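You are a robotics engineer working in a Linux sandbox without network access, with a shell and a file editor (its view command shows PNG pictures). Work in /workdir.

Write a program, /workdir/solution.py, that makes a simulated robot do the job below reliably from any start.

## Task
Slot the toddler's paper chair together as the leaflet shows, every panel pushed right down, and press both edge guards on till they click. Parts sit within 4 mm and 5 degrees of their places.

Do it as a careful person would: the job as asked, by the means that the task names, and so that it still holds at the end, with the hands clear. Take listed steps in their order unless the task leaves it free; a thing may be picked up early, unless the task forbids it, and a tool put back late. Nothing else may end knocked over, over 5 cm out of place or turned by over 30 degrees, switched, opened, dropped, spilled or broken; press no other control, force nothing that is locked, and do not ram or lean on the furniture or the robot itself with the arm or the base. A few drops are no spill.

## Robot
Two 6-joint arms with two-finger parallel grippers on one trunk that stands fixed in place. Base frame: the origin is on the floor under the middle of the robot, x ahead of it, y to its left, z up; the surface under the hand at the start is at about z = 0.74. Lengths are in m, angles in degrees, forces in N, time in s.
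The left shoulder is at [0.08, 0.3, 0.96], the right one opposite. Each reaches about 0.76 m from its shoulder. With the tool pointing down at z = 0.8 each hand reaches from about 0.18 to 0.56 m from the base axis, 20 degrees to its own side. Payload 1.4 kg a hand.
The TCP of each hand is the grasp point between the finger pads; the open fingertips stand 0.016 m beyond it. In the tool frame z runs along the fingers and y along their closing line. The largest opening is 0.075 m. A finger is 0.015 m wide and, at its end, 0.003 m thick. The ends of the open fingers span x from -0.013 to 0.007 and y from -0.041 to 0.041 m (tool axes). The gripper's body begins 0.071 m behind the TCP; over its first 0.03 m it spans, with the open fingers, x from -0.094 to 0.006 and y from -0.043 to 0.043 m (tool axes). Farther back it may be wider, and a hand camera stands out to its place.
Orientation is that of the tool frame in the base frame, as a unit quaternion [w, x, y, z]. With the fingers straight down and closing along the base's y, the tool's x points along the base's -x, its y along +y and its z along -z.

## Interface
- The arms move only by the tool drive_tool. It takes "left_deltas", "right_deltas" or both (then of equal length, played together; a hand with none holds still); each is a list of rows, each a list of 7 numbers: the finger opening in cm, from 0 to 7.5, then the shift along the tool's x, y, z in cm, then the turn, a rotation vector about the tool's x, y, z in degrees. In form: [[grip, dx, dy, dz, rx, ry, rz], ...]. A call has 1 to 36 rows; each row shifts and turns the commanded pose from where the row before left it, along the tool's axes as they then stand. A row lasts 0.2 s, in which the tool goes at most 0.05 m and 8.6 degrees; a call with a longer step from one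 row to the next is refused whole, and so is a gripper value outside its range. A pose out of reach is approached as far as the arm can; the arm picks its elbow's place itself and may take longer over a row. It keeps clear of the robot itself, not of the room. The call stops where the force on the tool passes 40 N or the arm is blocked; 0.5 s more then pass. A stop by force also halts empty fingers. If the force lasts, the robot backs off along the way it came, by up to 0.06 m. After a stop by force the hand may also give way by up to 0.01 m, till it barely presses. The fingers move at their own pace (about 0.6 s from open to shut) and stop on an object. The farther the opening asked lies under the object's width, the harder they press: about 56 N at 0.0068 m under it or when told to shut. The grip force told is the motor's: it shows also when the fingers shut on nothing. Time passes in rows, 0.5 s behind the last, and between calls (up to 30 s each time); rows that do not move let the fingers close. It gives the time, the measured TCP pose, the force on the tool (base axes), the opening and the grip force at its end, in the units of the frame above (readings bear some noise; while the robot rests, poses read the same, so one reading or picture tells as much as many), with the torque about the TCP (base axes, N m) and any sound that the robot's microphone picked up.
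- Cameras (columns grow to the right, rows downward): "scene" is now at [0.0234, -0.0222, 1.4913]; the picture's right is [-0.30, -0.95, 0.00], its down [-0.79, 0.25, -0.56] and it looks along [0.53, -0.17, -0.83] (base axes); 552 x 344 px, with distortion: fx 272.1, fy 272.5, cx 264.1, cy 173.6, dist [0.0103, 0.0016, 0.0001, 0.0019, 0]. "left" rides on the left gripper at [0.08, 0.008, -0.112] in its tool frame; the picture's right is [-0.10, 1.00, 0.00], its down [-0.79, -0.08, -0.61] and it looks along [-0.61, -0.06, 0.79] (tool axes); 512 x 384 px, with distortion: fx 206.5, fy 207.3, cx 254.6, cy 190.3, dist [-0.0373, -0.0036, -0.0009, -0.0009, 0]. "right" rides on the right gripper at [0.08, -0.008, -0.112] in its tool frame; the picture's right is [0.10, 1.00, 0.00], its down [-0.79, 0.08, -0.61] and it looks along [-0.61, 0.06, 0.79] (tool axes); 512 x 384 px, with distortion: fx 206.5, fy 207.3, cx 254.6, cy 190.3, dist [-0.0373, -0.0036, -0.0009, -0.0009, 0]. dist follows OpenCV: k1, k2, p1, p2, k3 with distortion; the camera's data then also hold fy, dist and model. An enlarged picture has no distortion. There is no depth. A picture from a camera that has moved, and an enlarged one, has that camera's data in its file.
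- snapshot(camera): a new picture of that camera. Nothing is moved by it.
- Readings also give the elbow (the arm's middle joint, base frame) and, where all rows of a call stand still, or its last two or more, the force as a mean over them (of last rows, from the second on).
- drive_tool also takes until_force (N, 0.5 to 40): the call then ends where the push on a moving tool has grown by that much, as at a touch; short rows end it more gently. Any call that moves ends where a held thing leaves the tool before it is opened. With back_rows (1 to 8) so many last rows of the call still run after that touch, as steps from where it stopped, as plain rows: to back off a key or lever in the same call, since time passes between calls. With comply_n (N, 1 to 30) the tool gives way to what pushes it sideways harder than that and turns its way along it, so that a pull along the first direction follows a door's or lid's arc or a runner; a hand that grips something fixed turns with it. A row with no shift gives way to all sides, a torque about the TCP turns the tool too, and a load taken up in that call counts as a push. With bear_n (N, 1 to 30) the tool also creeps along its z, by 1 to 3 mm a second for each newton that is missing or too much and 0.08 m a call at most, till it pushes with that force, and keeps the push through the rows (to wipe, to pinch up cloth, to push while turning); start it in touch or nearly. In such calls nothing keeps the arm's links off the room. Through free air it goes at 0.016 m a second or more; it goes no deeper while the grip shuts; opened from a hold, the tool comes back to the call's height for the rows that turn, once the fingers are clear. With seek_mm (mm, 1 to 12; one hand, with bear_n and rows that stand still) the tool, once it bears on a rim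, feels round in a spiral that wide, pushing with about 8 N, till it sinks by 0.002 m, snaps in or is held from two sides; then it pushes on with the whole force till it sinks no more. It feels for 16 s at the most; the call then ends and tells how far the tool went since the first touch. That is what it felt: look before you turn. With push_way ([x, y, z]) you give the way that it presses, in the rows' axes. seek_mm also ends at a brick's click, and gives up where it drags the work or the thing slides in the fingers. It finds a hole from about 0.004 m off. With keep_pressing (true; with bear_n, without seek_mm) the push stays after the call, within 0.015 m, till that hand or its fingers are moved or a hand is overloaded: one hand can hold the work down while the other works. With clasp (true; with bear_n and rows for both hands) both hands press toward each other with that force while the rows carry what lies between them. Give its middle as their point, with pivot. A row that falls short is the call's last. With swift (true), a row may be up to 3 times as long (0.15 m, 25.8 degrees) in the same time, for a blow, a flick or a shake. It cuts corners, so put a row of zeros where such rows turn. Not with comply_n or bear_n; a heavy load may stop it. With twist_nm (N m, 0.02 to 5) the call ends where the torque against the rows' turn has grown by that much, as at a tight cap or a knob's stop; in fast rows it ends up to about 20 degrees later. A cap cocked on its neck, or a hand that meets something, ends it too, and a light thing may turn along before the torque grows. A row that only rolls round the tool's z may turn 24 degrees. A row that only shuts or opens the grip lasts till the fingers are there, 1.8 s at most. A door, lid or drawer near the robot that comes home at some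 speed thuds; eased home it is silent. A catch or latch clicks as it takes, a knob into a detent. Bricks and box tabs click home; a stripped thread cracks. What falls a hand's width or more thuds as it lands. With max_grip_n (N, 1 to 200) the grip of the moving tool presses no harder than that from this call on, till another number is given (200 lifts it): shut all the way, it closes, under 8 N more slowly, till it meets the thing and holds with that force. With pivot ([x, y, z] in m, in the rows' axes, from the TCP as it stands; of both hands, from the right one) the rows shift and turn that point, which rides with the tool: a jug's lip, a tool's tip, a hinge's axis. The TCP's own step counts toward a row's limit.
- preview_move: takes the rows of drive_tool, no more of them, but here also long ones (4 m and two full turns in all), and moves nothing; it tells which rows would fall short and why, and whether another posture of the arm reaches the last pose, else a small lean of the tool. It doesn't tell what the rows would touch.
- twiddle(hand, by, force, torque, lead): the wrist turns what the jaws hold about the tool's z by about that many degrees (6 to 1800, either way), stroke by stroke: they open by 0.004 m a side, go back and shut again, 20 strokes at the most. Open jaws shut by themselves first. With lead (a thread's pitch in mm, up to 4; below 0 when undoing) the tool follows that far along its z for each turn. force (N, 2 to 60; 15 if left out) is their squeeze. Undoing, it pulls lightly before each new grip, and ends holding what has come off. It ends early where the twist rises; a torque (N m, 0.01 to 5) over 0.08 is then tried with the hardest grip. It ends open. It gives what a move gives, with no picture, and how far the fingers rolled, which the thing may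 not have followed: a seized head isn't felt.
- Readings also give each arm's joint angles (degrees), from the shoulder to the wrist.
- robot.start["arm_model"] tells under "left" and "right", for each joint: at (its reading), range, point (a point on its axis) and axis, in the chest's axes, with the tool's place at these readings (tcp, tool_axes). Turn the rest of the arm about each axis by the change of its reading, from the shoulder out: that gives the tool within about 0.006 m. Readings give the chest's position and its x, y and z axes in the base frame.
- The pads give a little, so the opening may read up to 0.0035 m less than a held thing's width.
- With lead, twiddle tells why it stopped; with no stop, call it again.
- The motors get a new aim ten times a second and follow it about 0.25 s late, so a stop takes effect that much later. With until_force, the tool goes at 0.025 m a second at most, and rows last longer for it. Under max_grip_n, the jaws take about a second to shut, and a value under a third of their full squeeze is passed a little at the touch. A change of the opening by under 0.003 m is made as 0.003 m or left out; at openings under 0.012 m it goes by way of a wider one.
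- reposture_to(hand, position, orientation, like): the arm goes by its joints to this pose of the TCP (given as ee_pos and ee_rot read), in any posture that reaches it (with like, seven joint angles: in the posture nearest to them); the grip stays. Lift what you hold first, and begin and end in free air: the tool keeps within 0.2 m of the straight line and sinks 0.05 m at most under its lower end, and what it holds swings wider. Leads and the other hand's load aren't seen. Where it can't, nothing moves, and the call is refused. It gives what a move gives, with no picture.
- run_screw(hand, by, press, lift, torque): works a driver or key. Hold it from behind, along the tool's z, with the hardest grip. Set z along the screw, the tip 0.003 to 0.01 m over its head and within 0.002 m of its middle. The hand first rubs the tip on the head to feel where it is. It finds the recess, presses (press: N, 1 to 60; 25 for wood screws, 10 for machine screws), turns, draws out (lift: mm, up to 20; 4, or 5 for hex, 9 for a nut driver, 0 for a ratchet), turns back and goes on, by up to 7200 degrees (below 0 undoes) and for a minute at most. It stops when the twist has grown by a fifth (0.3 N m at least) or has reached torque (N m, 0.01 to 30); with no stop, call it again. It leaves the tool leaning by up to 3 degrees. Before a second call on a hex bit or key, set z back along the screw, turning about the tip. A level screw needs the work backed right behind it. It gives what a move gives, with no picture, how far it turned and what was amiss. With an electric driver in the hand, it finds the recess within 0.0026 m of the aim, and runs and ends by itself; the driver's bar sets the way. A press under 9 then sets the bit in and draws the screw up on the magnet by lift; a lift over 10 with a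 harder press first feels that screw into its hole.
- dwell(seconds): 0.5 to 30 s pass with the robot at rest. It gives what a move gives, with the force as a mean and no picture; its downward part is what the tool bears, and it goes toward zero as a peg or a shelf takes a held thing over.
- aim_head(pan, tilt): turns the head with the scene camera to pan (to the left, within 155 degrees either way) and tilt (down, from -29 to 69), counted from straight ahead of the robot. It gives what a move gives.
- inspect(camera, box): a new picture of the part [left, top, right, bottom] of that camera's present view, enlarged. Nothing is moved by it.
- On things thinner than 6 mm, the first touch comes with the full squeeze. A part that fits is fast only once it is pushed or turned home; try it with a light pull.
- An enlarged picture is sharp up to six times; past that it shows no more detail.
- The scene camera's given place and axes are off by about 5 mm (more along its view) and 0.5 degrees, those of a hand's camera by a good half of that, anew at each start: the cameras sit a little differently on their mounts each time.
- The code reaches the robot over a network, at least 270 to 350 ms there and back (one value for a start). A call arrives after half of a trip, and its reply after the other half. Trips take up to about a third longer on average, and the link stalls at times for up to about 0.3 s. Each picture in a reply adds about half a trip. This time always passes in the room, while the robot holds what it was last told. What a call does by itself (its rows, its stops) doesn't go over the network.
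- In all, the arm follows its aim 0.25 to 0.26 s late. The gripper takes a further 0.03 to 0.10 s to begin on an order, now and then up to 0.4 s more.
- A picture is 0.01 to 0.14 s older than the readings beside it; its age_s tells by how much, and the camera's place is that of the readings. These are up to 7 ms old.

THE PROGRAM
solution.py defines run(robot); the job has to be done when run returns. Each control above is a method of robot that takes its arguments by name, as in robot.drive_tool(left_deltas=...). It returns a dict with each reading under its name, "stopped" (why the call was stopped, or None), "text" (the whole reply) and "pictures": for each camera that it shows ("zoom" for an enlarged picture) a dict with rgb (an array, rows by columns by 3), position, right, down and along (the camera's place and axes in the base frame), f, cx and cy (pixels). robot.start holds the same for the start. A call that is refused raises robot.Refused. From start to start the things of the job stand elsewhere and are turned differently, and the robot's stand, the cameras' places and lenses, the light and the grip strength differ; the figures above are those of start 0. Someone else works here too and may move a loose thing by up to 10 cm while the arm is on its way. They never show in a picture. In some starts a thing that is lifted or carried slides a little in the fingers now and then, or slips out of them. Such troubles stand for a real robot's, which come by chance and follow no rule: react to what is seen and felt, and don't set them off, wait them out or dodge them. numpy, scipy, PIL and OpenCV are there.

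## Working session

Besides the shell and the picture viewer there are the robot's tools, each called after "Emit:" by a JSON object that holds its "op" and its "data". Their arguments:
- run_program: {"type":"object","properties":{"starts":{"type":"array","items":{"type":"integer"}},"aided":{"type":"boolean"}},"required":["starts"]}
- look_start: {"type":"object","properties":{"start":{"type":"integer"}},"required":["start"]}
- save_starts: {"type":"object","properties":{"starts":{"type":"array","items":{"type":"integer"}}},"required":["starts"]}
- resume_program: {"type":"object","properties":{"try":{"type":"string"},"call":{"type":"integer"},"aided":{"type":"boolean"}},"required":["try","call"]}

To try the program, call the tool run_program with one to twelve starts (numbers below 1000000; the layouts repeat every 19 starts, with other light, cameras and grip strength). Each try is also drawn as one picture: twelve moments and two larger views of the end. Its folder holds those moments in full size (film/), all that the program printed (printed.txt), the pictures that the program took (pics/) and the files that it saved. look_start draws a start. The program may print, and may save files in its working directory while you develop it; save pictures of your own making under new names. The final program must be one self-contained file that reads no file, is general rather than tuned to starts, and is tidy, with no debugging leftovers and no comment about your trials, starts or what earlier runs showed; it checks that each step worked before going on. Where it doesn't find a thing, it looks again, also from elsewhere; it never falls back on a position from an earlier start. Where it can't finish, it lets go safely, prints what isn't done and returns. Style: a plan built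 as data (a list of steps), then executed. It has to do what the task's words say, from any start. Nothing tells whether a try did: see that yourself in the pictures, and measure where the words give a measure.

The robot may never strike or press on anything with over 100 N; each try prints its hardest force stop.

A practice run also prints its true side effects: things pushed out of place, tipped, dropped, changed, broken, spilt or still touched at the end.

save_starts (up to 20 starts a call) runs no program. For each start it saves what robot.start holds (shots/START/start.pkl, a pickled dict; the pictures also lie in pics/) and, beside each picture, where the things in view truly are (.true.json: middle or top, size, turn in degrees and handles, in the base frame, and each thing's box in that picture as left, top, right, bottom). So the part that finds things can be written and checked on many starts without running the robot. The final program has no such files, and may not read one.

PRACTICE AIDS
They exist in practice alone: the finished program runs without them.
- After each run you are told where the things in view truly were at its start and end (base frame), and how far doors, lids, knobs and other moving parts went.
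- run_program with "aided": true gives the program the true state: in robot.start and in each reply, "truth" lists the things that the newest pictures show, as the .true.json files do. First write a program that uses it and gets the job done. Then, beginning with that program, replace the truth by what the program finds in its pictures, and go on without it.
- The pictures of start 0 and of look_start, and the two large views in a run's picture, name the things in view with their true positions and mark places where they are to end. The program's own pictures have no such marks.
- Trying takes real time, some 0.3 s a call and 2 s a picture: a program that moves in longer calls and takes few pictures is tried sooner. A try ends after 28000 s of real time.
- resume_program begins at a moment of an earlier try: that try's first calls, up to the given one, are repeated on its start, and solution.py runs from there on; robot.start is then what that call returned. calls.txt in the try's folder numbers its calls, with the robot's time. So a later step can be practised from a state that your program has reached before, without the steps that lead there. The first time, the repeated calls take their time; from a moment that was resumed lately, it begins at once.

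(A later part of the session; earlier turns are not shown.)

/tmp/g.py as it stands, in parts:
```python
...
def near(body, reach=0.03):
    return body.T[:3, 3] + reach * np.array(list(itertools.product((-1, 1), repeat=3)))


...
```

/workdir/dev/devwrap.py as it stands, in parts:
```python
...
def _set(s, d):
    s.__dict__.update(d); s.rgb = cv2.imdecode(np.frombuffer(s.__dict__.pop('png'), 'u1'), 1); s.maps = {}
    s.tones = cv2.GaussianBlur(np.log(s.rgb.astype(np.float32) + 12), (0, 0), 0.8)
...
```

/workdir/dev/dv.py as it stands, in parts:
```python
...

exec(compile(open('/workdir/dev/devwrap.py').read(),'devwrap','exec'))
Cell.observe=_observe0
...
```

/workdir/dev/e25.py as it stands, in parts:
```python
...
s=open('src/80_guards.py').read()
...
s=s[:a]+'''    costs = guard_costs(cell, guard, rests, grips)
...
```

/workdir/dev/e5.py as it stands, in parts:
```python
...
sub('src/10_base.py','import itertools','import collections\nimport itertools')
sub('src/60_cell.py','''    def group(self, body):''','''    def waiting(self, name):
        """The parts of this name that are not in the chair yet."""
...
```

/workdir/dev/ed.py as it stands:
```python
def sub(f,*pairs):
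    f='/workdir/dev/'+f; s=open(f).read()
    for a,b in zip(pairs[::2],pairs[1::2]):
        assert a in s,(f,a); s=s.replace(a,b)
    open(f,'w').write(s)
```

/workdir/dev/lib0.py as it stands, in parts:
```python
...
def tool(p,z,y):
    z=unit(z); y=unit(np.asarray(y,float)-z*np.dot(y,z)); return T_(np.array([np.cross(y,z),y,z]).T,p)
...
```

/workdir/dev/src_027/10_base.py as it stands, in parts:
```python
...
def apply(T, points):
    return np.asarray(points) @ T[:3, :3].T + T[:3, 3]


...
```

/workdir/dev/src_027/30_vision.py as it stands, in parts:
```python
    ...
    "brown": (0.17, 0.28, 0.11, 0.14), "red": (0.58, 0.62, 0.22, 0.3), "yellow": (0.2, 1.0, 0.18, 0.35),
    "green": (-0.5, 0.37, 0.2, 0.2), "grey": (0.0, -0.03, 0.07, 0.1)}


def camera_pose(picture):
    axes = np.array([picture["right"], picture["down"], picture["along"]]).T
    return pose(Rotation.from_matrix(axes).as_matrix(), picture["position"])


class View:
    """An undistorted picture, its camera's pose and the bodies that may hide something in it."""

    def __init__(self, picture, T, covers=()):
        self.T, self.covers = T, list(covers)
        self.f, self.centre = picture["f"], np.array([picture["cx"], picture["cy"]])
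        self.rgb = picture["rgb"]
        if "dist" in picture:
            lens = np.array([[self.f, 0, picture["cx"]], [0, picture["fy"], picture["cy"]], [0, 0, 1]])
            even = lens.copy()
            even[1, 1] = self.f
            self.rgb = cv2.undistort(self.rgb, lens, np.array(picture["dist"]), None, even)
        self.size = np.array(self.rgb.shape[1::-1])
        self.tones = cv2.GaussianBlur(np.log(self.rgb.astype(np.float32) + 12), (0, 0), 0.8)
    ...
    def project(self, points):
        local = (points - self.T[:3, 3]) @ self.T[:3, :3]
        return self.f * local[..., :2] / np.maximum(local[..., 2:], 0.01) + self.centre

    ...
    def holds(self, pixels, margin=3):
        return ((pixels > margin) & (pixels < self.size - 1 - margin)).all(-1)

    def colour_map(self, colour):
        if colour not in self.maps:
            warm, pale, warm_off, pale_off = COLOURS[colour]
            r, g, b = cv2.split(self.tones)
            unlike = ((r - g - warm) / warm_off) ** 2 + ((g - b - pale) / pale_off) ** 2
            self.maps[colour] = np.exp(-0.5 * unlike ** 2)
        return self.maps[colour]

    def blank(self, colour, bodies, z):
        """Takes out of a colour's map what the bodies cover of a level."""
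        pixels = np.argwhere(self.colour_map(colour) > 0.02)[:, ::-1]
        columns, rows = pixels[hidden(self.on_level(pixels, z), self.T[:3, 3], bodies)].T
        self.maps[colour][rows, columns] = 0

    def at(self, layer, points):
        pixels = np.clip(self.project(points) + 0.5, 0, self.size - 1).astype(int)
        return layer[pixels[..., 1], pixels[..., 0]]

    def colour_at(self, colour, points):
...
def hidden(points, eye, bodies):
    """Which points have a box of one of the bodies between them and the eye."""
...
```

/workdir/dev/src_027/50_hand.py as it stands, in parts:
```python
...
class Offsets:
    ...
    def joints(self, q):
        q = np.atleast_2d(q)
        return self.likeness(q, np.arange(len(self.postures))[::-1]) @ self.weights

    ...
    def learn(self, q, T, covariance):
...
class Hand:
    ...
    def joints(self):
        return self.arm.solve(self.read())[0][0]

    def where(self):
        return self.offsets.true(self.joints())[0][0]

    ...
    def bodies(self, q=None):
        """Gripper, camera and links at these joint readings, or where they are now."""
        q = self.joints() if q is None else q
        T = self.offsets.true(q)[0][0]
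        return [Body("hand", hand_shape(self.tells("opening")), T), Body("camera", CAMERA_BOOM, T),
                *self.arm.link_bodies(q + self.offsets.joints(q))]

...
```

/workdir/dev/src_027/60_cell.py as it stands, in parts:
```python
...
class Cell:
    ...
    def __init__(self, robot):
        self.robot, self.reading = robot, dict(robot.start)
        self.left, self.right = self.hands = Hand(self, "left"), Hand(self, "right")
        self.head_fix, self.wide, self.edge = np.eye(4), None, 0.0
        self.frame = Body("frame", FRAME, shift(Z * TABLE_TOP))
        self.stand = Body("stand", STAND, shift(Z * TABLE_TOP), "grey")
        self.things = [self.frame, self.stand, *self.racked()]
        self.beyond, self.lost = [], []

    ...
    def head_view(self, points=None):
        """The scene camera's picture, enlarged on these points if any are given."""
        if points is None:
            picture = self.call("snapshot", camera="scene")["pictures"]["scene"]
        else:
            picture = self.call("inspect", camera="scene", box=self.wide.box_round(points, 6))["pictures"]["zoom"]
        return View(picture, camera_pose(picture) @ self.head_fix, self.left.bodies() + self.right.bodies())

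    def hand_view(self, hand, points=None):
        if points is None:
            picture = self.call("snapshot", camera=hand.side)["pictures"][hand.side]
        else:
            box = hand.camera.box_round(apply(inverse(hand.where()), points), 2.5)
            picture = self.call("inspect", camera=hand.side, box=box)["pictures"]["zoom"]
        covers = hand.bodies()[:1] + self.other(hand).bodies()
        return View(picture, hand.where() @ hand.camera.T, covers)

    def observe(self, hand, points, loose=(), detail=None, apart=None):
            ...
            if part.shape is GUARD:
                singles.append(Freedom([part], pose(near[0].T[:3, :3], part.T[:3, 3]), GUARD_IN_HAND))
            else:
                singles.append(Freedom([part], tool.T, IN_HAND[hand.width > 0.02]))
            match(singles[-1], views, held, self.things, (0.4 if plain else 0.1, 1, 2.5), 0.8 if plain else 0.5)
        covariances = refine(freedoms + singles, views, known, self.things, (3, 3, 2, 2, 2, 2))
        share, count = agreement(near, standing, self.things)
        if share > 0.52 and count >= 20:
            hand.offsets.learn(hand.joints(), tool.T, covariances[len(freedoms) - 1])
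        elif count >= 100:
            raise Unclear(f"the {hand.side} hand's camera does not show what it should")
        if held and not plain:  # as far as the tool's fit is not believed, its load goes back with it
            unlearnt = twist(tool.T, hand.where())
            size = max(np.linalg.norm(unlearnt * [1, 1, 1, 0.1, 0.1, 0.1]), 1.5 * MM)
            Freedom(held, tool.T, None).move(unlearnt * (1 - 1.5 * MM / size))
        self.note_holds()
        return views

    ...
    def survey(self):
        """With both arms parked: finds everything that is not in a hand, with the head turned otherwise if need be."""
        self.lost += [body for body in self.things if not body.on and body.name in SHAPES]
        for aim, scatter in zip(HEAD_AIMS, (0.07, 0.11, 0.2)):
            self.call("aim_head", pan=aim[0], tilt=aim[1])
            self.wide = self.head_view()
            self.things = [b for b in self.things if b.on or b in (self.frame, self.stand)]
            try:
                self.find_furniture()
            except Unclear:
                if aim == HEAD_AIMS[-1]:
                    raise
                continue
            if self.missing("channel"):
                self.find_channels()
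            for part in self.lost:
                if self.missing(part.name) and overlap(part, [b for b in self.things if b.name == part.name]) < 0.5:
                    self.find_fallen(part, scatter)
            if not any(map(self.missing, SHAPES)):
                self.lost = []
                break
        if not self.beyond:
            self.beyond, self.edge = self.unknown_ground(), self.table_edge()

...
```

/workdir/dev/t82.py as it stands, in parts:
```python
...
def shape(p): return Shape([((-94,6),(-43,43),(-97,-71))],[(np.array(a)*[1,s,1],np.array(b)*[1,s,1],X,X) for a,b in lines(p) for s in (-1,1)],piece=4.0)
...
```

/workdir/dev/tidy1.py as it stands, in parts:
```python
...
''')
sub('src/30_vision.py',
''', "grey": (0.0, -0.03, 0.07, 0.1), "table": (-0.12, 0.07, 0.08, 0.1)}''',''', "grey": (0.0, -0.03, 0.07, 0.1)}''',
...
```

```bash
cd /workdir/dev; cp -r src src_027b; python3 - <<'E'
from ed import sub
sub('src/30_vision.py',
'''    "green": (-0.5, 0.37, 0.2, 0.2), "grey": (0.0, -0.03, 0.07, 0.1)}
''','''    "green": (-0.5, 0.37, 0.2, 0.2), "grey": (0.0, -0.03, 0.07, 0.1)}
ROOM_HUE, CARD_HUE = (-0.02, 0.02), (0.16, 0.27)  # without a colour cast
''',
'''    """An undistorted picture, its camera's pose and the bodies that may hide something in it."""

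    def __init__(self, picture, T, covers=()):
        self.T, self.covers = T, list(covers)
''','''    """An undistorted picture, its camera's pose and colour cast, and the bodies that may hide something in it."""

    def __init__(self, picture, T, covers=(), cast=(0, 0)):
        self.T, self.covers, self.cast = T, list(covers), cast
''',
'''            r, g, b = cv2.split(self.tones)
            unlike = ((r - g - warm) / warm_off) ** 2 + ((g - b - pale) / pale_off) ** 2
            self.maps[colour] = np.exp(-0.5 * unlike ** 2)
        return self.maps[colour]
''','''            r, g, b = cv2.split(self.tones)
            unlike = ((r - g - warm - self.cast[0]) / warm_off) ** 2 + ((g - b - pale - self.cast[1]) / pale_off) ** 2
            self.maps[colour] = np.exp(-0.5 * unlike ** 2).astype(np.float32)
        return self.maps[colour]

    def room_cast(self):
        """The colour cast, told from the picture as a whole."""
        return np.median(-np.diff(self.tones), axis=(0, 1)) - ROOM_HUE

    def card_cast(self, bodies):
        """The colour cast, told from the brown ones among these bodies as far as the picture shows enough of them."""
        points = np.vstack([apply(body.T, body.shape.inside) for body in bodies if body.colour == "brown"])
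        points = points[self.holds(self.project(points)) & ~hidden(points, self.T[:3, 3], self.covers)]
        return np.median(-np.diff(self.at(self.tones, points)), axis=0) - CARD_HUE if len(points) > 40 else self.cast
''')
sub('src/60_cell.py',
'''        self.head_fix, self.wide, self.edge = np.eye(4), None, 0.0
''','''        self.head_fix, self.head_cast, self.wide, self.edge = np.eye(4), np.zeros(2), None, 0.0
''',
'''        return View(picture, camera_pose(picture) @ self.head_fix, self.left.bodies() + self.right.bodies())
''','''        covers = self.left.bodies() + self.right.bodies()
        return View(picture, camera_pose(picture) @ self.head_fix, covers, self.head_cast)
''',
'''        return View(picture, hand.where() @ hand.camera.T, covers)
''','''        return View(picture, hand.where() @ hand.camera.T, covers, hand.camera.cast)
''',
'''            hand.offsets.learn(hand.joints(), tool.T, covariances[len(freedoms) - 1])
''','''            hand.offsets.learn(hand.joints(), tool.T, covariances[len(freedoms) - 1])
            hand.camera.cast = (hand.camera.cast + near[0].card_cast(standing)) / 2
''',
'''            self.wide = self.head_view()
            self.things =''','''            self.wide = self.head_view()
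            if not self.beyond:
                self.wide.cast = self.head_cast = self.wide.room_cast()
            self.things =''')
sub('src/30_vision.py','def __init__(self, picture, T, covers=(), cast=(0, 0)):','def __init__(self, picture, T, covers=(), cast=np.zeros(2)):')
sub('devwrap.py',"    s.__dict__.update(d); s.rgb","    s.cast = np.zeros(2); s.__dict__.update(d); s.rgb")
E
grep -n "View(" src/*.py *.py | grep -v "^t[0-9]\|^final\|^x[0-9]" | head -20; cat t3.py; grep -n "#### 13" -A70 /workdir/runs/029_start208/notes.txt | cut -c1-170
```

```text
src/50_hand.py:84:        self.camera = View(picture, inverse(self.command) @ camera_pose(picture))
src/50_hand.py:102:        views = [self.camera, View(self.cell.call("snapshot", camera=self.side)["pictures"][self.side], given)]
src/60_cell.py:94:        return View(picture, camera_pose(picture) @ self.head_fix, covers, self.head_cast)
src/60_cell.py:103:        return View(picture, hand.where() @ hand.camera.T, covers, hand.camera.cast)
e22.py:21:        views = [self.camera, View(self.cell.call("snapshot", camera=self.side)["pictures"][self.side], given)]
e22.py:37:'''        return View(picture, hand.where() @ inverse(hand.read()) @ camera_pose(picture), covers)''',
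e22.py:38:'''        return View(picture, hand.where() @ hand.camera.T, covers)''',
sim.py:33:    w=c.wide; p=c.robot.start['pictures']['scene']; c.wide=View(p,camera_pose(p)); c.edge=c.table_edge(); c.wide=w
synth.py:26:        l,tp,r,b=View(dict(f=f,cx=c[0],cy=c[1],rgb=np.zeros((344,552,3),'u1')),T).box_round(points,6); k=552/(r-l); f,c=f*k,(c-[l,tp])*k
synth.py:27:    return View(dict(f=f,cx=c[0],cy=c[1],rgb=render(T,f,c,size,bodies)),T@pose(np.array([1,-1,1])*.0004))
synth.py:30:    return View(dict(f=c.f,cx=c.centre[0],cy=c.centre[1],rgb=render(T,c.f,c.centre,c.size,bodies)),T,hand.bodies()[:1])
from dv import *
ims=[]
for a in sys.argv[2:]:
    r,n=a.split(':'); t0=time.process_time(); cell,hand,views=refit(r,int(n)); print(round(time.process_time()-t0,1))
    ims+=[draw(v,cell.things,s=float(sys.argv[1])) for v in views]
mont(ims,2 if float(sys.argv[1])>1.1 else 4)
229:   #### 13 red slat
230-   edge grip 12.0
231-   meeting left 0 -30 [0.34 0.06 1.  ] first [-90.   0.  12.] [ 0.42  0.   -0.91] 6 3.2 second [ 0. -4.  0.] [ 0.    1.   -0.09] True 35
232-obs 464 l hand -0.9 -2.2 0.3 0.3 -0.1 0.2 | hold  | all 0.90/618 0.89/512 part 0.83/78 0.78/112 | fr -0.4 -0.3
233-obs 468 l hand -0.4 0.0 0.1 0.0 -0.0 -0.1 | hold  | all 0.87/576 0.90/508 part 0.81/72 0.79/107 | fr -0.2 -0.1
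234-obs 473 l hand 0.5 -0.1 0.6 0.0 0.0 -0.1 | hold 0.5 0.0 -0.4 0.0 -0.1 -0.0 | all 0.89/594 0.93/325 part 0.82/33 0.86/104 | fr 0.3 -0.5 
235-   meeting left 0 -30 [0.34 0.06 1.  ] first [-90.   0.  12.] [ 0.43 -0.   -0.9 ] 6 3.2 second [ 0. -4.  0.] [ 0.    1.   -0.09] True 36
236-obs 476 l hand 0.7 0.1 -0.5 0.0 -0.1 0.0 | hold -0.3 -0.0 0.5 -0.0 0.3 -0.1 | all 0.83/1044 0.84/508 part 0.75/32 0.91/75 | fr 0.2 1.0 -
237-obs 479 r hand -0.5 -0.0 -0.4 0.1 -0.1 0.0 | hold  | all 0.78/404 0.85/410 part 0.95/58 0.92/75 | fr -0.1 -0.1
238-obs 484 r hand 0.6 -0.0 0.4 -0.1 0.0 0.0 | hold  | all 0.77/381 0.82/400 part 0.97/58 0.89/70 | fr 0.1 0.0 -
239-   watch left [ -8. 182. 134.] [-14.  47.  42.  66.  29. 101.] 1.6 20
240-obs 494 l hand 7.0 -4.1 1.5 -0.6 0.9 -0.3 | hold  | all 0.83/1878 0.86/1024 part 0.47/34 0.03/69 | fr 0.2 -0.1 
241-   guesses [0.58]
242-   measured 0.58 ['0.50/18', '0.62/24', '0.59/64']
243-obs 499 l hand 0.1 -0.5 0.2 -0.0 -0.0 -0.0 | hold  | all 0.81/1887 0.91/1009 part 0.37/41 0.74/65 | fr -0.2 0.0 
244-   guesses [0.51]
245-   measured 0.51 ['0.40/15', '0.35/26', '0.61/66']
246-red slat: the red slat is not seen over its slots
247-   found frame 0.9
248-   found stand 0.9
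249-   watch left [ -8. 182. 134.] [-15.  44.  47.  63.  30. 100.] 1.6 20
250-obs 511 l hand -0.3 -0.3 -0.6 0.0 -0.1 -0.0 | hold  | all 0.83/1876 0.88/1066 part 0.50/10 0.12/60 | fr -0.2 0.1 
251-   guesses [0.54]
252-   measured 0.54 ['1.00/2', '0.57/7', '0.52/60']
253-red slat: the red slat is not seen over its slots
254-   found frame 0.91
255-   found stand 0.89
256-   watch left [ -8. 182. 134.] [-15.  44.  48.  63.  30. 100.] 1.6 20
257-obs 523 l hand -0.2 -0.3 -0.2 0.0 -0.0 -0.1 | hold  | all 0.84/1864 0.91/1052 part 0.46/13 0.65/63 | fr -0.0 0.1 
258-   guesses [0.77]
259-   measured 0.77 ['1.00/4', '0.50/8', '0.78/65']
260-obs 529 l hand 0.2 -0.0 -0.1 0.0 0.0 -0.0 | hold  | all 0.82/1849 0.88/1018 part 0.41/56 0.37/67 | fr -0.1 -0.1
261-   guesses [0.77]
262-   measured 0.77 ['0.92/12', '0.60/20', '0.79/66']
263-   lowered 72 [ 0.4 -0.  74.8  0.1  0.3  0.1]
264-   lowered 52 [-1.4 -1.  55.8  0.6  0.6  0.2]
265-   lowered 36 [-0.   0.8 43.4  0.9  0.8 -0.1]
266-   lowered 36 [ 0.2  0.8 42.1  1.   1.2 -0. ]
267-   lowered 19 [-1.6 -0.1 38.3  2.3  2.6  0. ]
268-obs 538 l hand 0.8 -0.1 -0.5 0.1 -0.0 0.0 | hold  | all 0.79/1714 0.87/964 part 0.44/70 0.23/69 | fr 0.7 -0.7 
269-   guesses [0.83]
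270-   measured 0.83 ['0.84/25', '0.77/39', '0.87/69']
271-   over notches [ 0.4 -2.2 41.5  3.   4.1  0.8]
272-   drawn [-10.   -3.1  -1.8] 4
273-obs 544 l hand 0.2 -0.6 -1.1 0.1 0.1 -0.1 | hold  | all 0.75/1390 0.84/862 part 0.27/113 0.20/74 | fr -23.9 -2.
274-   guesses [0.29 0.64 0.53 0.24 0.27]
275-   measured 0.64 ['0.67/24', '0.31/36', '0.76/94']
276-   seated 0.64 [ 0.3  1.1 36.5 -0.4  2.9 -0.2]
277-   drawn [-16.2   0.2 -15.5] 7
278-obs 549 l hand -0.3 0.0 0.4 -0.0 -0.0 -0.0 | hold  | all 0.75/1537 0.81/974 part 0.25/118 0.27/100 | fr -0.0 -0.1
279-   guesses [0.29 0.24 0.23 0.2  0.31]
280-   measured 0.31 ['0.25/48', '0.23/73', '0.41/90']
281-   seated 0.31 [ -0.1   0.  -11.6  -0.2   3.7  -0.2]
282-red slat: the red slat is not seen right down in its slots
283-   found frame 0.88
284-   found stand 0.89
285-   glimpsed red slat 1 [ 0.656 -0.033  1.083]
286-   found frame 0.89
287-   found stand 0.87
288-   glimpsed red slat 7 [0.574 0.004 1.056]
289-   watch left [-31. 203. 190.] [  22.   21.   49.   59.   65. -102.] 3.6 20
290-obs 565 l hand 0.4 -0.5 1.2 0.3 0.2 -0.0 | hold  | all 0.70/724 0.60/328 part 0.00/0 0.00/0 | fr -0.4 0.0 
291-   found frame 0.9
292-   found stand 0.88
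293-   glimpsed red slat -1 [ 0.921 -0.077  0.763]
294-   watch left [-56. 220. 321.] [  19.   -6.  111.   23.   56. -106.] 7.9 20
295-obs 574 l hand 3.0 -5.6 -1.1 0.5 0.4 -0.1 | hold  | all 0.78/855 0.86/384 part 0.00/0 0.00/0 | fr -0.5 0.1 
296-red slat: the red slat is not found
297-   found frame 0.88
298-   found stand 0.88
299-   glimpsed red slat 1 [ 0.639 -0.034  1.134]
```

```bash
cd /workdir/dev; python3 t3.py 1.0 029_start208:494 029_start208:499 029_start208:538 029_start208:544
```

```text
029_start208 494 7.0 -4.1 1.5 -0.6 0.9 -0.3 [array([  0.81, 869.  ]), array([   0.85, 1009.  ]), array([   0.86, 1024.  ])]
1.5
029_start208 499 0.1 -0.5 0.2 -0.0 -0.0 -0.0 [array([  0.79, 888.  ]), array([  0.82, 999.  ]), array([   0.91, 1009.  ])]
1.4
029_start208 538 0.8 -0.1 -0.5 0.1 -0.0 0.0 [array([  0.79, 835.  ]), array([  0.79, 879.  ]), array([  0.87, 964.  ])]
1.4
029_start208 544 0.2 -0.6 -1.1 0.1 0.1 -0.1 [array([  0.77, 709.  ]), array([  0.74, 681.  ]), array([  0.84, 862.  ])]
1.8
```

View /workdir/pics/m.png

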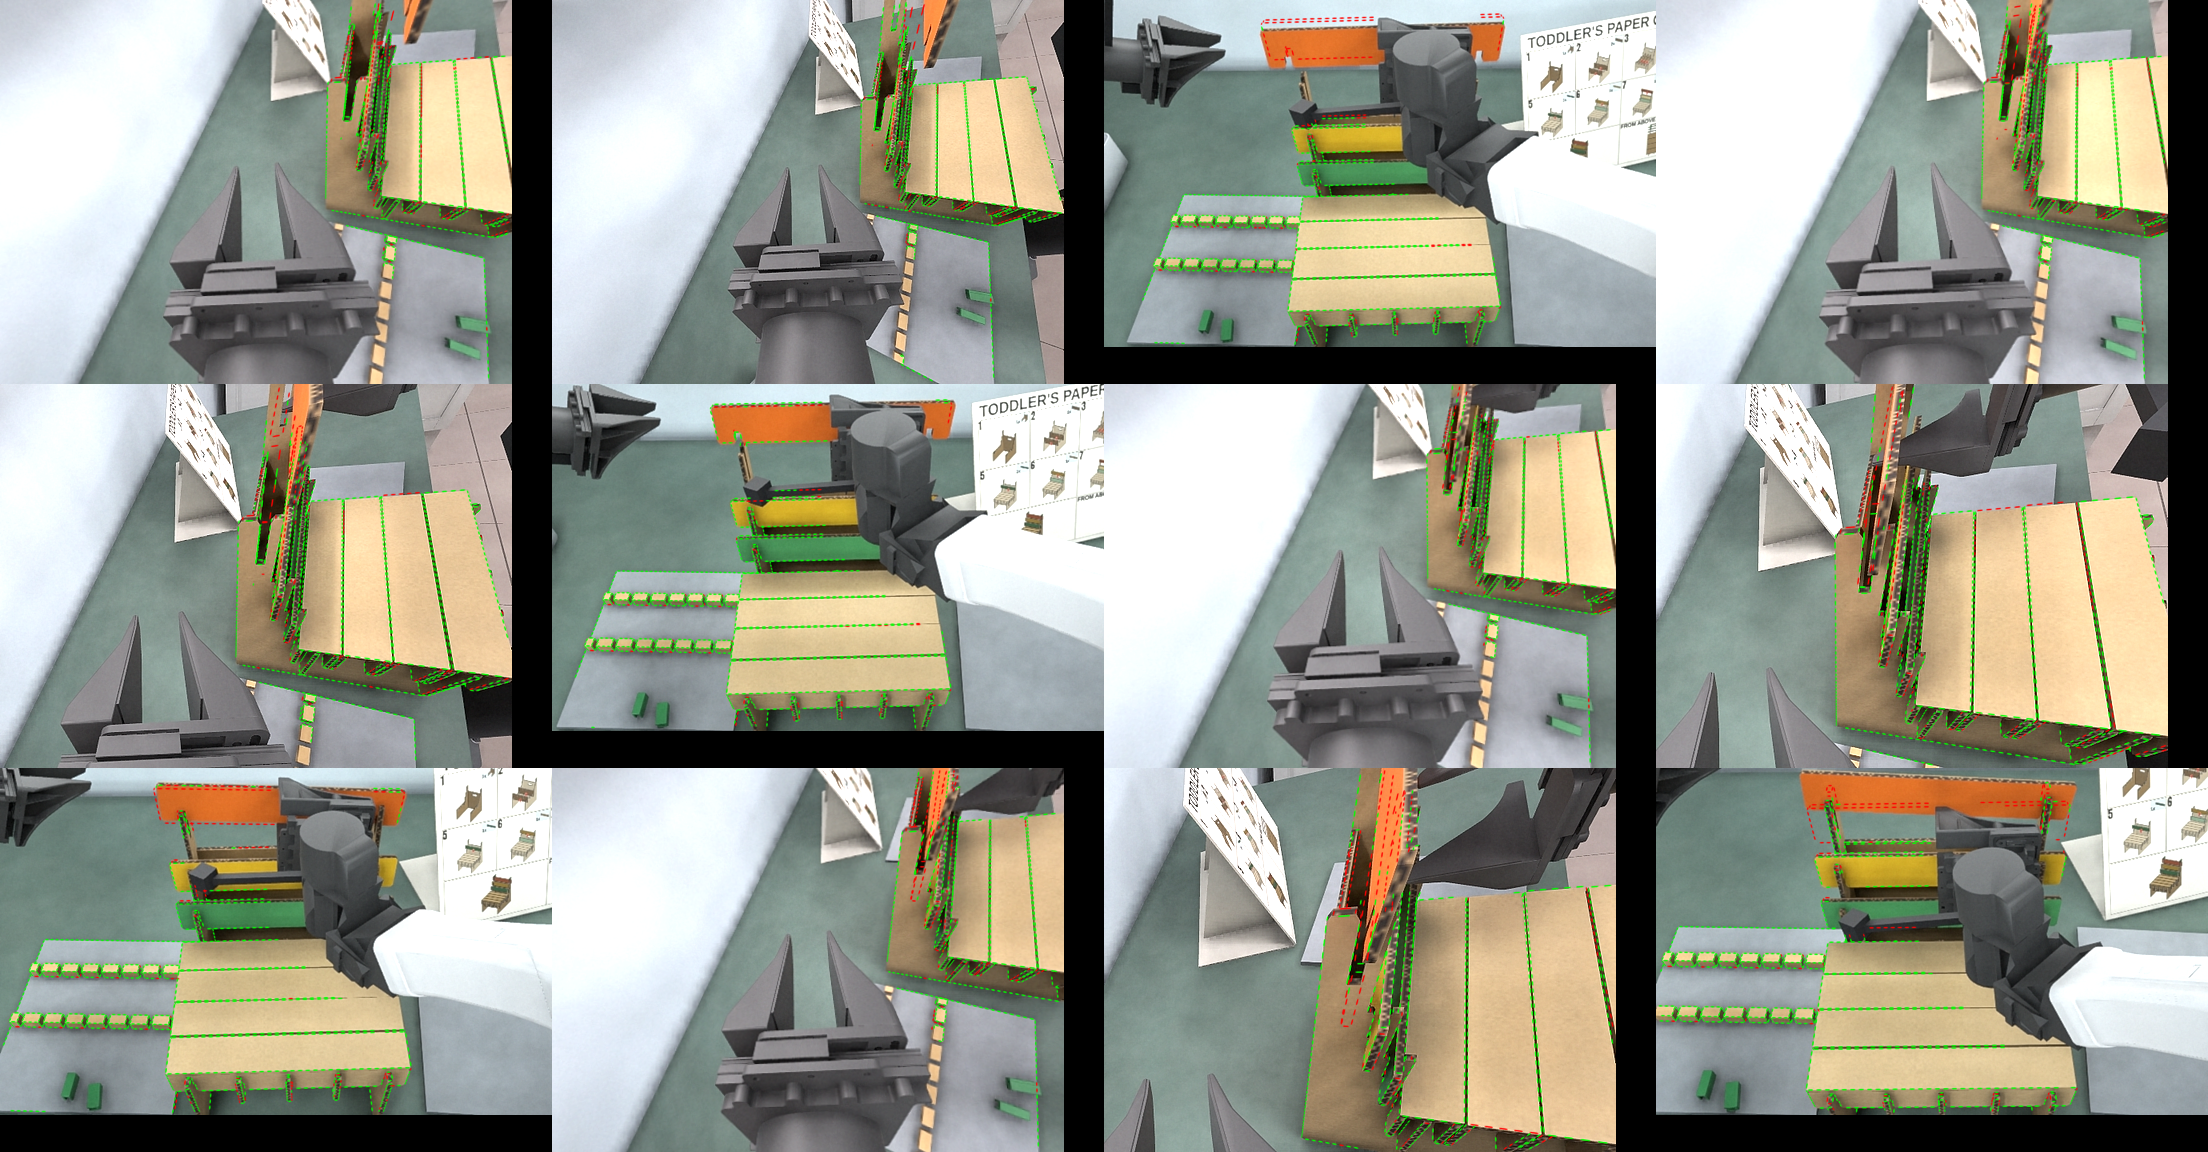

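```bash
cd /workdir/runs; for r in 029_start201 029_start210 024_start164 024_start170 024_start169 024_start152 021_*; do echo == $r; awk '/#### 11/,/#### 14/' $r/notes.txt | grep -E "watch left|measured|lowered 19|over notches|seated|slat:" | sed 's/^ *//; s/measured//' | tr '\n' ';' | sed 's/watch/\nwatch/g' | tr -d "'" | sed 's/  */ /g' | cut -c1-520; echo; done
```

```text
== 029_start201

watch left [-11. 215. 109.] [ -1. 6. 95. 22. 45. -52.] 0.6 20; 0.87 [0.76/34, 0.90/48, 0.90/73]; 0.82 [0.80/40, 0.79/62, 0.85/75];lowered 19 [-0.5 -1.1 17.5 -0.2 -0.3 -0. ]; 0.82 [0.72/64, 0.82/73, 0.90/71];over notches [ 0.5 -0.2 15.9 -0.4 -0.7 -0.3]; 0.84 [0.74/58, 0.78/88, 0.96/93];seated 0.84 [ 1. -0.4 1.1 -0.7 0.3 0.2];
watch left [-11. 215. 109.] [ -1. 13. 74. 37. 45. -51.] 0.8 20; 0.81 [0.59/29, 0.73/37, 0.93/74]; 0.89 [0.85/48, 0.91/76, 0.90/73];lowered 19 [ 0.9 -0.2 17. -0.2 -0.2 0.1]; 0.85 [0.92/64, 0.81/72, 0.83/70];over notches [ 1.2 -0.4 17.6 -0.1 0.1 -0. ]; 0.9 [0.84/77, 0.85/107, 0.99/95];seated 0.9 [ 0.8 -0.6 1.4 -0.4 0.2 0.1];
watch left [ -3. 164. 112.] [-10. 37. 65. 33. 22. 107.] 1.0 20; 0.69 [0.56/18, 0.43/28, 0.85/59]; 0.61 [0.40/20, 0.35/34, 0.81/64]; 0.76 [0.85/27, 0.82/45, 0.69/67];lowered 19 [ 1.5 0.7 16. -0.3 -0.2 0.1]; 0.72 [0.57/44, 0.65/57, 0.89/66];over notches [ 1.4 -0.6 19. 1.8 0.2 0.1]; 0.84 [0.81/62, 0.82/78, 0.88/90];seated 0.84 [ 1.1 -1. 0.5 -0.4 0.1 0. ];

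== 029_start210

watch left [-11. 215. 109.] [ 9. 37. 53. 38. 39. -55.] 0.6 20; 0.88 [0.69/16, 0.78/27, 0.94/88]; 0.83 [0.74/50, 0.89/76, 0.83/90];lowered 19 [ 0.7 0.3 19.6 -0.2 0.1 -0. ]; 0.79 [0.78/68, 0.82/83, 0.78/81];over notches [-0.6 -0.8 19.9 -0.2 0.3 0.1]; 0.82 [0.82/80, 0.84/108, 0.78/97];seated 0.82 [ 0.5 -0.4 -0.2 -0.2 -0.1 -0. ];
watch left [ -1. 183. 130.] [ 8. 22. 82. 13. 18. -103.] 0.6 20; 0.9 [0.82/56, 0.91/81, 0.95/73]; 0.88 [0.74/47, 0.87/47, 0.96/77];lowered 19 [ 0.3 -0.2 17.8 -0.2 0.1 -0.1]; 0.73 [0.58/45, 0.58/59, 0.95/73];over notches [ 1.5 -0.1 18.2 0.3 0.2 -0. ]; 0.71 [0.56/45, 0.50/60, 0.96/75];over notches [ 1.3 -0.5 18.9 0.2 0.2 -0.1]; 0.83 [0.88/65, 0.78/79, 0.84/95];seated 0.83 [ 1.1 -0.5 1. -0.3 0. 0.1];
watch left [ -1. 183. 130.] [ 8. 32. 50. 36. 18. -103.] 1.2 20; 0.8 [0.70/47, 0.76/75, 0.92/63]; 0.8 [0.65/40, 0.65/48, 1.00/69];lowered 19 [-0.8 -0.5 19.8 0.2 0.3 -0.2]; 0.85 [0.85/47, 0.81/63, 0.90/69];over notches [ 2. 0.8 19.8 0.4 0.8 0.1]; 0.8 [0.81/47, 0.71/63, 0.87/69];over notches [-0.2 0.5 20.4 1.1 0.8 -0. ]; 0.83 [0.81/72, 0.68/80, 0.99/88];seated 0.83 [ 0.4 -0.9 0.3 -0.4 -0.1 -0.1];

== 024_start164

watch left [-11. 215. 109.] [ -4. 13. 88. 31. 36. -59.] 0.8 20; 0.7 [0.68/22, 0.45/22, 0.77/84]; 0.84 [0.80/41, 0.88/59, 0.84/85];lowered 19 [ 0.7 -0.8 16.2 -0.2 -0.4 -0.1]; 0.86 [0.80/64, 0.91/74, 0.87/83];over notches [ 1.1 0.1 16.5 -0.5 -0.4 -0.1]; 0.85 [0.61/57, 0.92/85, 0.92/102];seated 0.85 [-0.5 -0.5 1.1 -0.3 -0.2 -0.1];
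watch left [-11. 215. 109.] [ -4. 19. 66. 46. 37. -59.] 0.6 20; 0.88 [0.87/15, 1.00/15, 0.86/83]; 0.82 [0.80/45, 0.83/70, 0.83/84];lowered 19 [-0.7 0.4 26.3 0.5 0.6 0. ];lowered 19 [-1.3 -0.4 25.3 1.3 0.6 0. ]; 0.85 [0.92/64, 0.80/91, 0.85/85];lowered 19 [ 0.1 -1.4 18.1 -0. -0.1 0.3]; 0.88 [0.82/56, 0.86/70, 0.93/83];over notches [ 0.1 -0.9 18.5 -0.4 -0. 0.1]; 0.92 [0.85/66, 0.95/92, 0.95/100];seated 0.92 [ 0.1 -0.9 1.5 -0.3 -0.3 -0.1];
watch left [-31. 203. 82.] [ -3. 4. 86. 37. 32. -95.] 1.4 20; 0.75 [0.76/17, 0.80/30, 0.73/70]; 0.77 [0.82/38, 0.84/68, 0.68/74];lowered 19 [ 0.4 0.5 26.3 0.8 0.7 -0.2]; 0.82 [0.70/50, 0.83/76, 0.90/73];over notches [-0. 0.5 27.7 0.9 0.8 -0.2]; 0.91 [0.81/58, 0.93/91, 0.96/90];seated 0.91 [ 0.2 -0.6 -0.1 0. 0. 0. ];

== 024_start170

watch left [-11. 215. 109.] [ -4. 9. 92. 28. 40. -59.] 0.6 20; 0.83 [0.76/33, 0.90/40, 0.83/81]; 0.79 [0.76/38, 0.83/58, 0.78/82];lowered 19 [-1. -0.3 18.8 0.1 -0.2 0. ]; 0.77 [0.58/53, 0.82/57, 0.85/79];over notches [-1.5 -0.4 18.6 0. -0.2 -0.1]; 0.78 [0.60/53, 0.82/57, 0.86/79];over notches [-1.1 -0.4 18.3 -0. -0.2 -0.1]; 0.78 [0.71/65, 0.81/93, 0.81/99];seated 0.78 [ 0.8 -0.3 0.9 -0.4 -0.4 -0.3];
watch left [-11. 215. 109.] [ -3. 16. 70. 43. 41. -58.] 0.5 20; 0.78 [0.62/16, 0.55/29, 0.90/79]; 0.93 [0.83/54, 0.96/79, 0.96/84];lowered 19 [-1.5 -0.3 18.7 -0.1 0. -0.1]; 0.86 [0.87/76, 0.85/89, 0.85/79];over notches [-1.6 0.7 18.8 -0.3 -0.1 -0. ]; 0.89 [0.87/75, 0.89/89, 0.91/80];over notches [ 1.2 0.4 18.6 -0.3 -0.2 -0.3]; 0.89 [0.90/80, 0.89/108, 0.88/94];seated 0.89 [ 0.9 -0.5 1.1 -0.2 -0.1 0. ];
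watch left [ 12. 174. 104.] [ 1. 23. 48. 66. 33. -96.] 1.0 20; 0.88 [0.83/35, 0.82/60, 0.96/67]; 0.87 [0.75/53, 0.89/81, 0.93/71];lowered 19 [ 0.1 -0.7 18.6 0.2 -0.1 -0.1]; 0.86 [0.75/65, 0.87/82, 0.94/71];over notches [-0.7 1.2 18.1 0.5 0.2 0.2]; 0.76 [0.52/84, 0.84/103, 0.88/92];seated 0.76 [ 1.1 -0.7 0.6 -0. -0. 0.1];

== 024_start169

watch left [-10. 182. 86.] [ -2. 8. 92. 65. 33. -94.] 0.5 20; 0.81 [0.73/15, 0.87/15, 0.82/83]; 0.77 [0.64/44, 0.79/67, 0.83/86];lowered 19 [-0.4 0.2 20.2 0.4 0.1 0. ]; 0.78 [0.80/66, 0.73/86, 0.82/84];over notches [ 0.3 0.8 21. -0.2 -0.3 -0. ]; 0.84 [0.82/65, 0.76/102, 0.92/102];seated 0.84 [-0. -1.1 0.9 -0.8 0.4 0.1];
watch left [ 9. 228. 101.] [ -8. 28. 51. 69. 43. -53.] 0.7 20; 0.77 [0.67/33, 0.69/59, 0.87/78]; 0.77 [0.44/16, 0.83/41, 0.81/79];lowered 19 [-0.6 -0.4 18.7 -0.1 -0. 0.1]; 0.73 [0.29/41, 0.80/59, 0.90/82];over notches [-1. -0.4 19.7 -0. 0.2 0.1]; 0.75 [0.37/43, 0.70/79, 0.95/99];seated 0.75 [ 0. -1.1 1.2 -0.7 0.2 0.1];
watch left [ 12. 225. 124.] [ -12. 6. 72. 57. 25. -103.] 1.2 20; 0.7 [0.72/36, 0.68/75, 0.70/61]; 0.71 [0.50/42, 0.82/62, 0.72/69];lowered 19 [-1.4 -0.2 19.4 0.2 0.2 0.1]; 0.64 [0.37/49, 0.56/70, 0.87/79];over notches [ 0.9 0.5 20.5 -0.1 0.3 0. ]; 0.69 [0.48/62, 0.56/86, 0.96/92];seated 0.69 [ 0.9 -0.8 2.3 -0.7 0.1 0.2];

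== 024_start152

watch left [-10. 182. 86.] [ 18. 9. 95. 44. 40. -75.] 0.4 20; 0.84 [0.56/16, 0.88/16, 0.89/76]; 0.76 [0.59/37, 0.70/53, 0.88/74];lowered 19 [-0.7 0.2 19.7 0.1 0. 0.1]; 0.83 [0.76/59, 0.79/73, 0.92/77];over notches [ 0.5 -0.1 18.3 -0.2 -0.1 -0.1]; 0.83 [0.78/59, 0.76/91, 0.93/103];seated 0.83 [ 0.8 -0.8 1.1 -0.5 0.6 0.1];
watch left [ -3. 189. 98.] [ 14. -7. 117. 14. 35. -103.] 0.2 20; 0.8 [0.59/29, 0.75/53, 0.90/82]; 0.73 [0.69/26, 0.66/47, 0.79/80];lowered 19 [ 0.6 -0.4 17.9 -0.1 -0. 0.1]; 0.81 [0.89/45, 0.73/63, 0.84/80];over notches [-0.3 -0.5 16.3 0.1 0.1 0.1]; 0.89 [0.94/50, 0.76/80, 0.96/103];seated 0.89 [ 0.5 -0.7 1.8 -0.1 0.3 0.1];red slat: the red slat slipped out of the left hand;call 467 drive_tool [stopped in row 1 (left hand): the held thing left the tool; the commanded pose is now the one];
watch left [-44. 161. 235.] [-26. 19. 96. 42. 69. -61.] 3.3 20;
watch left [ -3. 189. 98.] [ 12. -2. 95. 33. 33. -105.] 0.2 20;red slat: the right arm finds no clear way;
watch left [ -3. 189. 98.] [ 12. -2. 95. 32. 33. -104.] 0.6 20; 0.84 [0.48/23, 0.81/37, 0.99/69]; 0.84 [0.30/20, 0.86/44, 0.97/73];lowered 19 [ 0.5 -0.7 20.9 -0.2 0. -0. ]; 0.74 [0.64/47, 0.61/67, 0.91/82];over notches [ 0.6 0.3 19.4 -0.1 0.3 0.1]; 0.85 [0.76/55, 0.87/77, 0.89/91];seated 0.85 [-1.1 -0.8 1.1 0.7 0.1 -0.1];

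== 021_start103

watch left [-11. 215. 109.] [ -9. 17. 80. 40. 35. -62.] 0.6 20; 0.86 [0.81/36, 0.88/50, 0.87/76]; 0.85 [0.76/42, 0.83/64, 0.91/76];lowered 19 [ 1.7 -0.9 19.8 0.4 0.1 0.1]; 0.8 [0.58/48, 0.79/62, 0.94/77];over notches [ 1.2 -1. 19.3 0.2 0. -0. ]; 0.81 [0.67/58, 0.77/86, 0.93/99];seated 0.81 [-0.5 -1.1 1.1 -0.7 0.3 -0. ];
watch left [-11. 215. 109.] [ -8. 26. 55. 56. 35. -61.] 0.6 20; 0.7 [0.45/29, 0.68/41, 0.81/77]; 0.84 [0.84/49, 0.88/72, 0.82/77];lowered 19 [ 0.1 -0.1 21.1 0. 0.2 0.1]; 0.83 [0.92/63, 0.85/75, 0.74/78];over notches [ 0.3 0.5 20.3 -0.2 0.3 0.1]; 0.87 [0.80/60, 0.81/88, 0.97/98];seated 0.87 [ 1. -0.8 1.1 -0.5 0.4 0.1];
watch left [ -9. 150. 97.] [-16. 40. 65. 59. 24. 108.] 1.4 20; 0.77 [0.50/6, 0.27/15, 0.90/71]; 0.79 [0.77/13, 0.71/17, 0.81/74];lowered 19 [-1. 0.9 21.3 0.1 0.3 -0. ]; 0.89 [0.84/62, 0.89/71, 0.93/68];over notches [-0.5 0.7 20.8 0.1 0.4 0. ]; 0.82 [0.77/62, 0.82/74, 0.85/94];seated 0.82 [ 1. -0.9 1.6 -0.5 -1. -0. ];

== 021_start115

watch left [-11. 215. 109.] [ 8. 25. 71. 28. 45. -48.] 0.5 20; 0.85 [0.75/16, 0.95/21, 0.85/87]; 0.78 [0.73/52, 0.83/81, 0.76/90];lowered 19 [-0.4 0.3 19.9 0.3 0. -0. ]; 0.8 [0.84/77, 0.76/98, 0.82/83];over notches [-0.5 0.5 20.1 0.2 -0.1 -0.1]; 0.87 [0.77/78, 0.84/106, 0.97/100];seated 0.87 [ 0.2 -0.4 1.1 -0.5 0.5 0.2];
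watch left [ -1. 183. 130.] [ 8. 12. 96. 2. 25. -94.] 0.5 20; 0.86 [0.79/57, 0.86/84, 0.90/73]; 0.82 [0.77/43, 0.79/53, 0.86/74];lowered 19 [-0.1 0.3 19.6 -0.2 -0. -0. ]; 0.83 [0.70/47, 0.88/66, 0.87/76];over notches [ 1.3 -0.6 21.9 1. -0.1 -0.4]; 0.89 [0.92/63, 0.84/79, 0.93/95];seated 0.89 [ 1. -0.7 1.3 -0.3 0.1 0.1];
watch left [ -1. 183. 130.] [ 8. 19. 70. 21. 25. -94.] 1.1 20; 0.65 [0.62/40, 0.65/65, 0.67/57]; 0.78 [0.62/39, 0.90/48, 0.80/64];lowered 19 [-0.8 -0.4 18.8 0. 0.1 0.1]; 0.82 [0.86/49, 0.88/64, 0.75/67];over notches [ 1.6 0.1 19.3 0.1 0.1 0. ]; 0.73 [0.84/51, 0.67/67, 0.70/67];over notches [ 0.6 0.7 18. -0.2 0.2 0. ]; 0.88 [0.90/69, 0.86/79, 0.87/93];seated 0.88 [-0.6 -0.8 -0.3 -0.4 -0.1 0.1];

== 021_start123

watch left [-10. 182. 86.] [ 19. 25. 73. 49. 39. -83.] 0.2 20; 0.71 [0.50/14, 0.43/14, 0.81/72]; 0.65 [0.32/19, 0.55/33, 0.78/74];lowered 19 [-0.3 -0.3 22. 0.2 0.4 0.1]; 0.66 [0.64/39, 0.57/49, 0.73/78];over notches [-0.7 -0.2 23.1 0.7 0.5 0.1]; 0.72 [0.56/50, 0.60/80, 0.89/100];seated 0.72 [ 0. -1.2 1.6 -0.8 -0.4 -0.2];
watch left [ -3. 189. 98.] [ 14. 8. 102. 13. 32. -108.] 0.2 20; 0.8 [0.44/25, 0.77/44, 0.95/66]; 0.8 [0.57/21, 0.66/44, 0.97/68];lowered 19 [-0.8 -0.1 18.7 -0.3 -0.1 0. ]; 0.82 [0.77/43, 0.71/56, 0.93/76];over notches [ 1.2 -0. 19.2 -0.4 0.1 0.1]; 0.83 [0.82/50, 0.78/80, 0.89/96];seated 0.83 [ 0.3 -0.7 1.5 -0.4 0. 0. ];
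watch left [ -3. 189. 98.] [ 14. 14. 78. 33. 31. -109.] 0.6 20;red slat: the right arm finds no clear way;
watch left [ -3. 189. 98.] [ 13. 14. 77. 34. 31. -109.] 0.7 20; 0.64 [0.44/16, 0.56/16, 0.71/59]; 0.71 [0.39/23, 0.68/47, 0.85/62];lowered 19 [-0.2 -0.2 20. -0.2 -0.1 -0.2]; 0.76 [0.82/51, 0.52/65, 0.94/66];over notches [ 0.7 -0.5 19.7 0.3 0.1 -0.3]; 0.82 [0.74/58, 0.72/80, 0.96/90];seated 0.82 [ 1.2 -0.9 0.3 -0.6 0. 0. ];

== 021_start99

watch left [-10. 182. 86.] [ 5. 15. 84. 59. 37. -77.] 0.3 20; 0.86 [0.88/16, 0.94/16, 0.85/79]; 0.82 [0.71/41, 0.90/59, 0.82/79];lowered 19 [ 0.8 0.1 17.5 -0.3 -0.1 0.2]; 0.84 [0.74/61, 0.88/76, 0.88/81];over notches [ 0.1 0.3 18.5 -0.3 -0.1 0.3]; 0.87 [0.80/61, 0.83/96, 0.94/104];seated 0.87 [-0.1 -0.7 1.1 -0.2 0.1 0.1];
watch left [-11. 215. 109.] [ 1. 16. 71. 39. 49. -37.] 0.8 20; 0.89 [0.69/16, 0.80/20, 0.96/70]; 0.8 [0.77/30, 0.73/52, 0.86/73];lowered 19 [ 0.9 -0.2 19.1 -0.2 -0.1 0. ]; 0.88 [0.79/62, 0.88/76, 0.95/76];over notches [ 0.3 -0.6 20.6 -0.6 -0.2 -0. ]; 0.86 [0.75/56, 0.81/84, 0.96/98];seated 0.86 [ 1. -0.6 1.4 -0.1 0.2 0.1];
watch left [ -3. 189. 98.] [ -0. 5. 84. 47. 29. -106.] 0.8 20; 0.76 [0.65/17, 0.84/19, 0.76/68]; 0.84 [0.71/21, 0.91/45, 0.83/69];lowered 19 [-1.4 0.2 19.7 0.3 0.2 -0.2]; 0.78 [0.75/51, 0.73/62, 0.85/65];over notches [ 0.7 0.6 20.2 0.6 0.2 0. ]; 0.9 [0.96/57, 0.84/79, 0.91/97];seated 0.9 [-0. -0.7 -0. -0.1 -0.1 0.1];
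```

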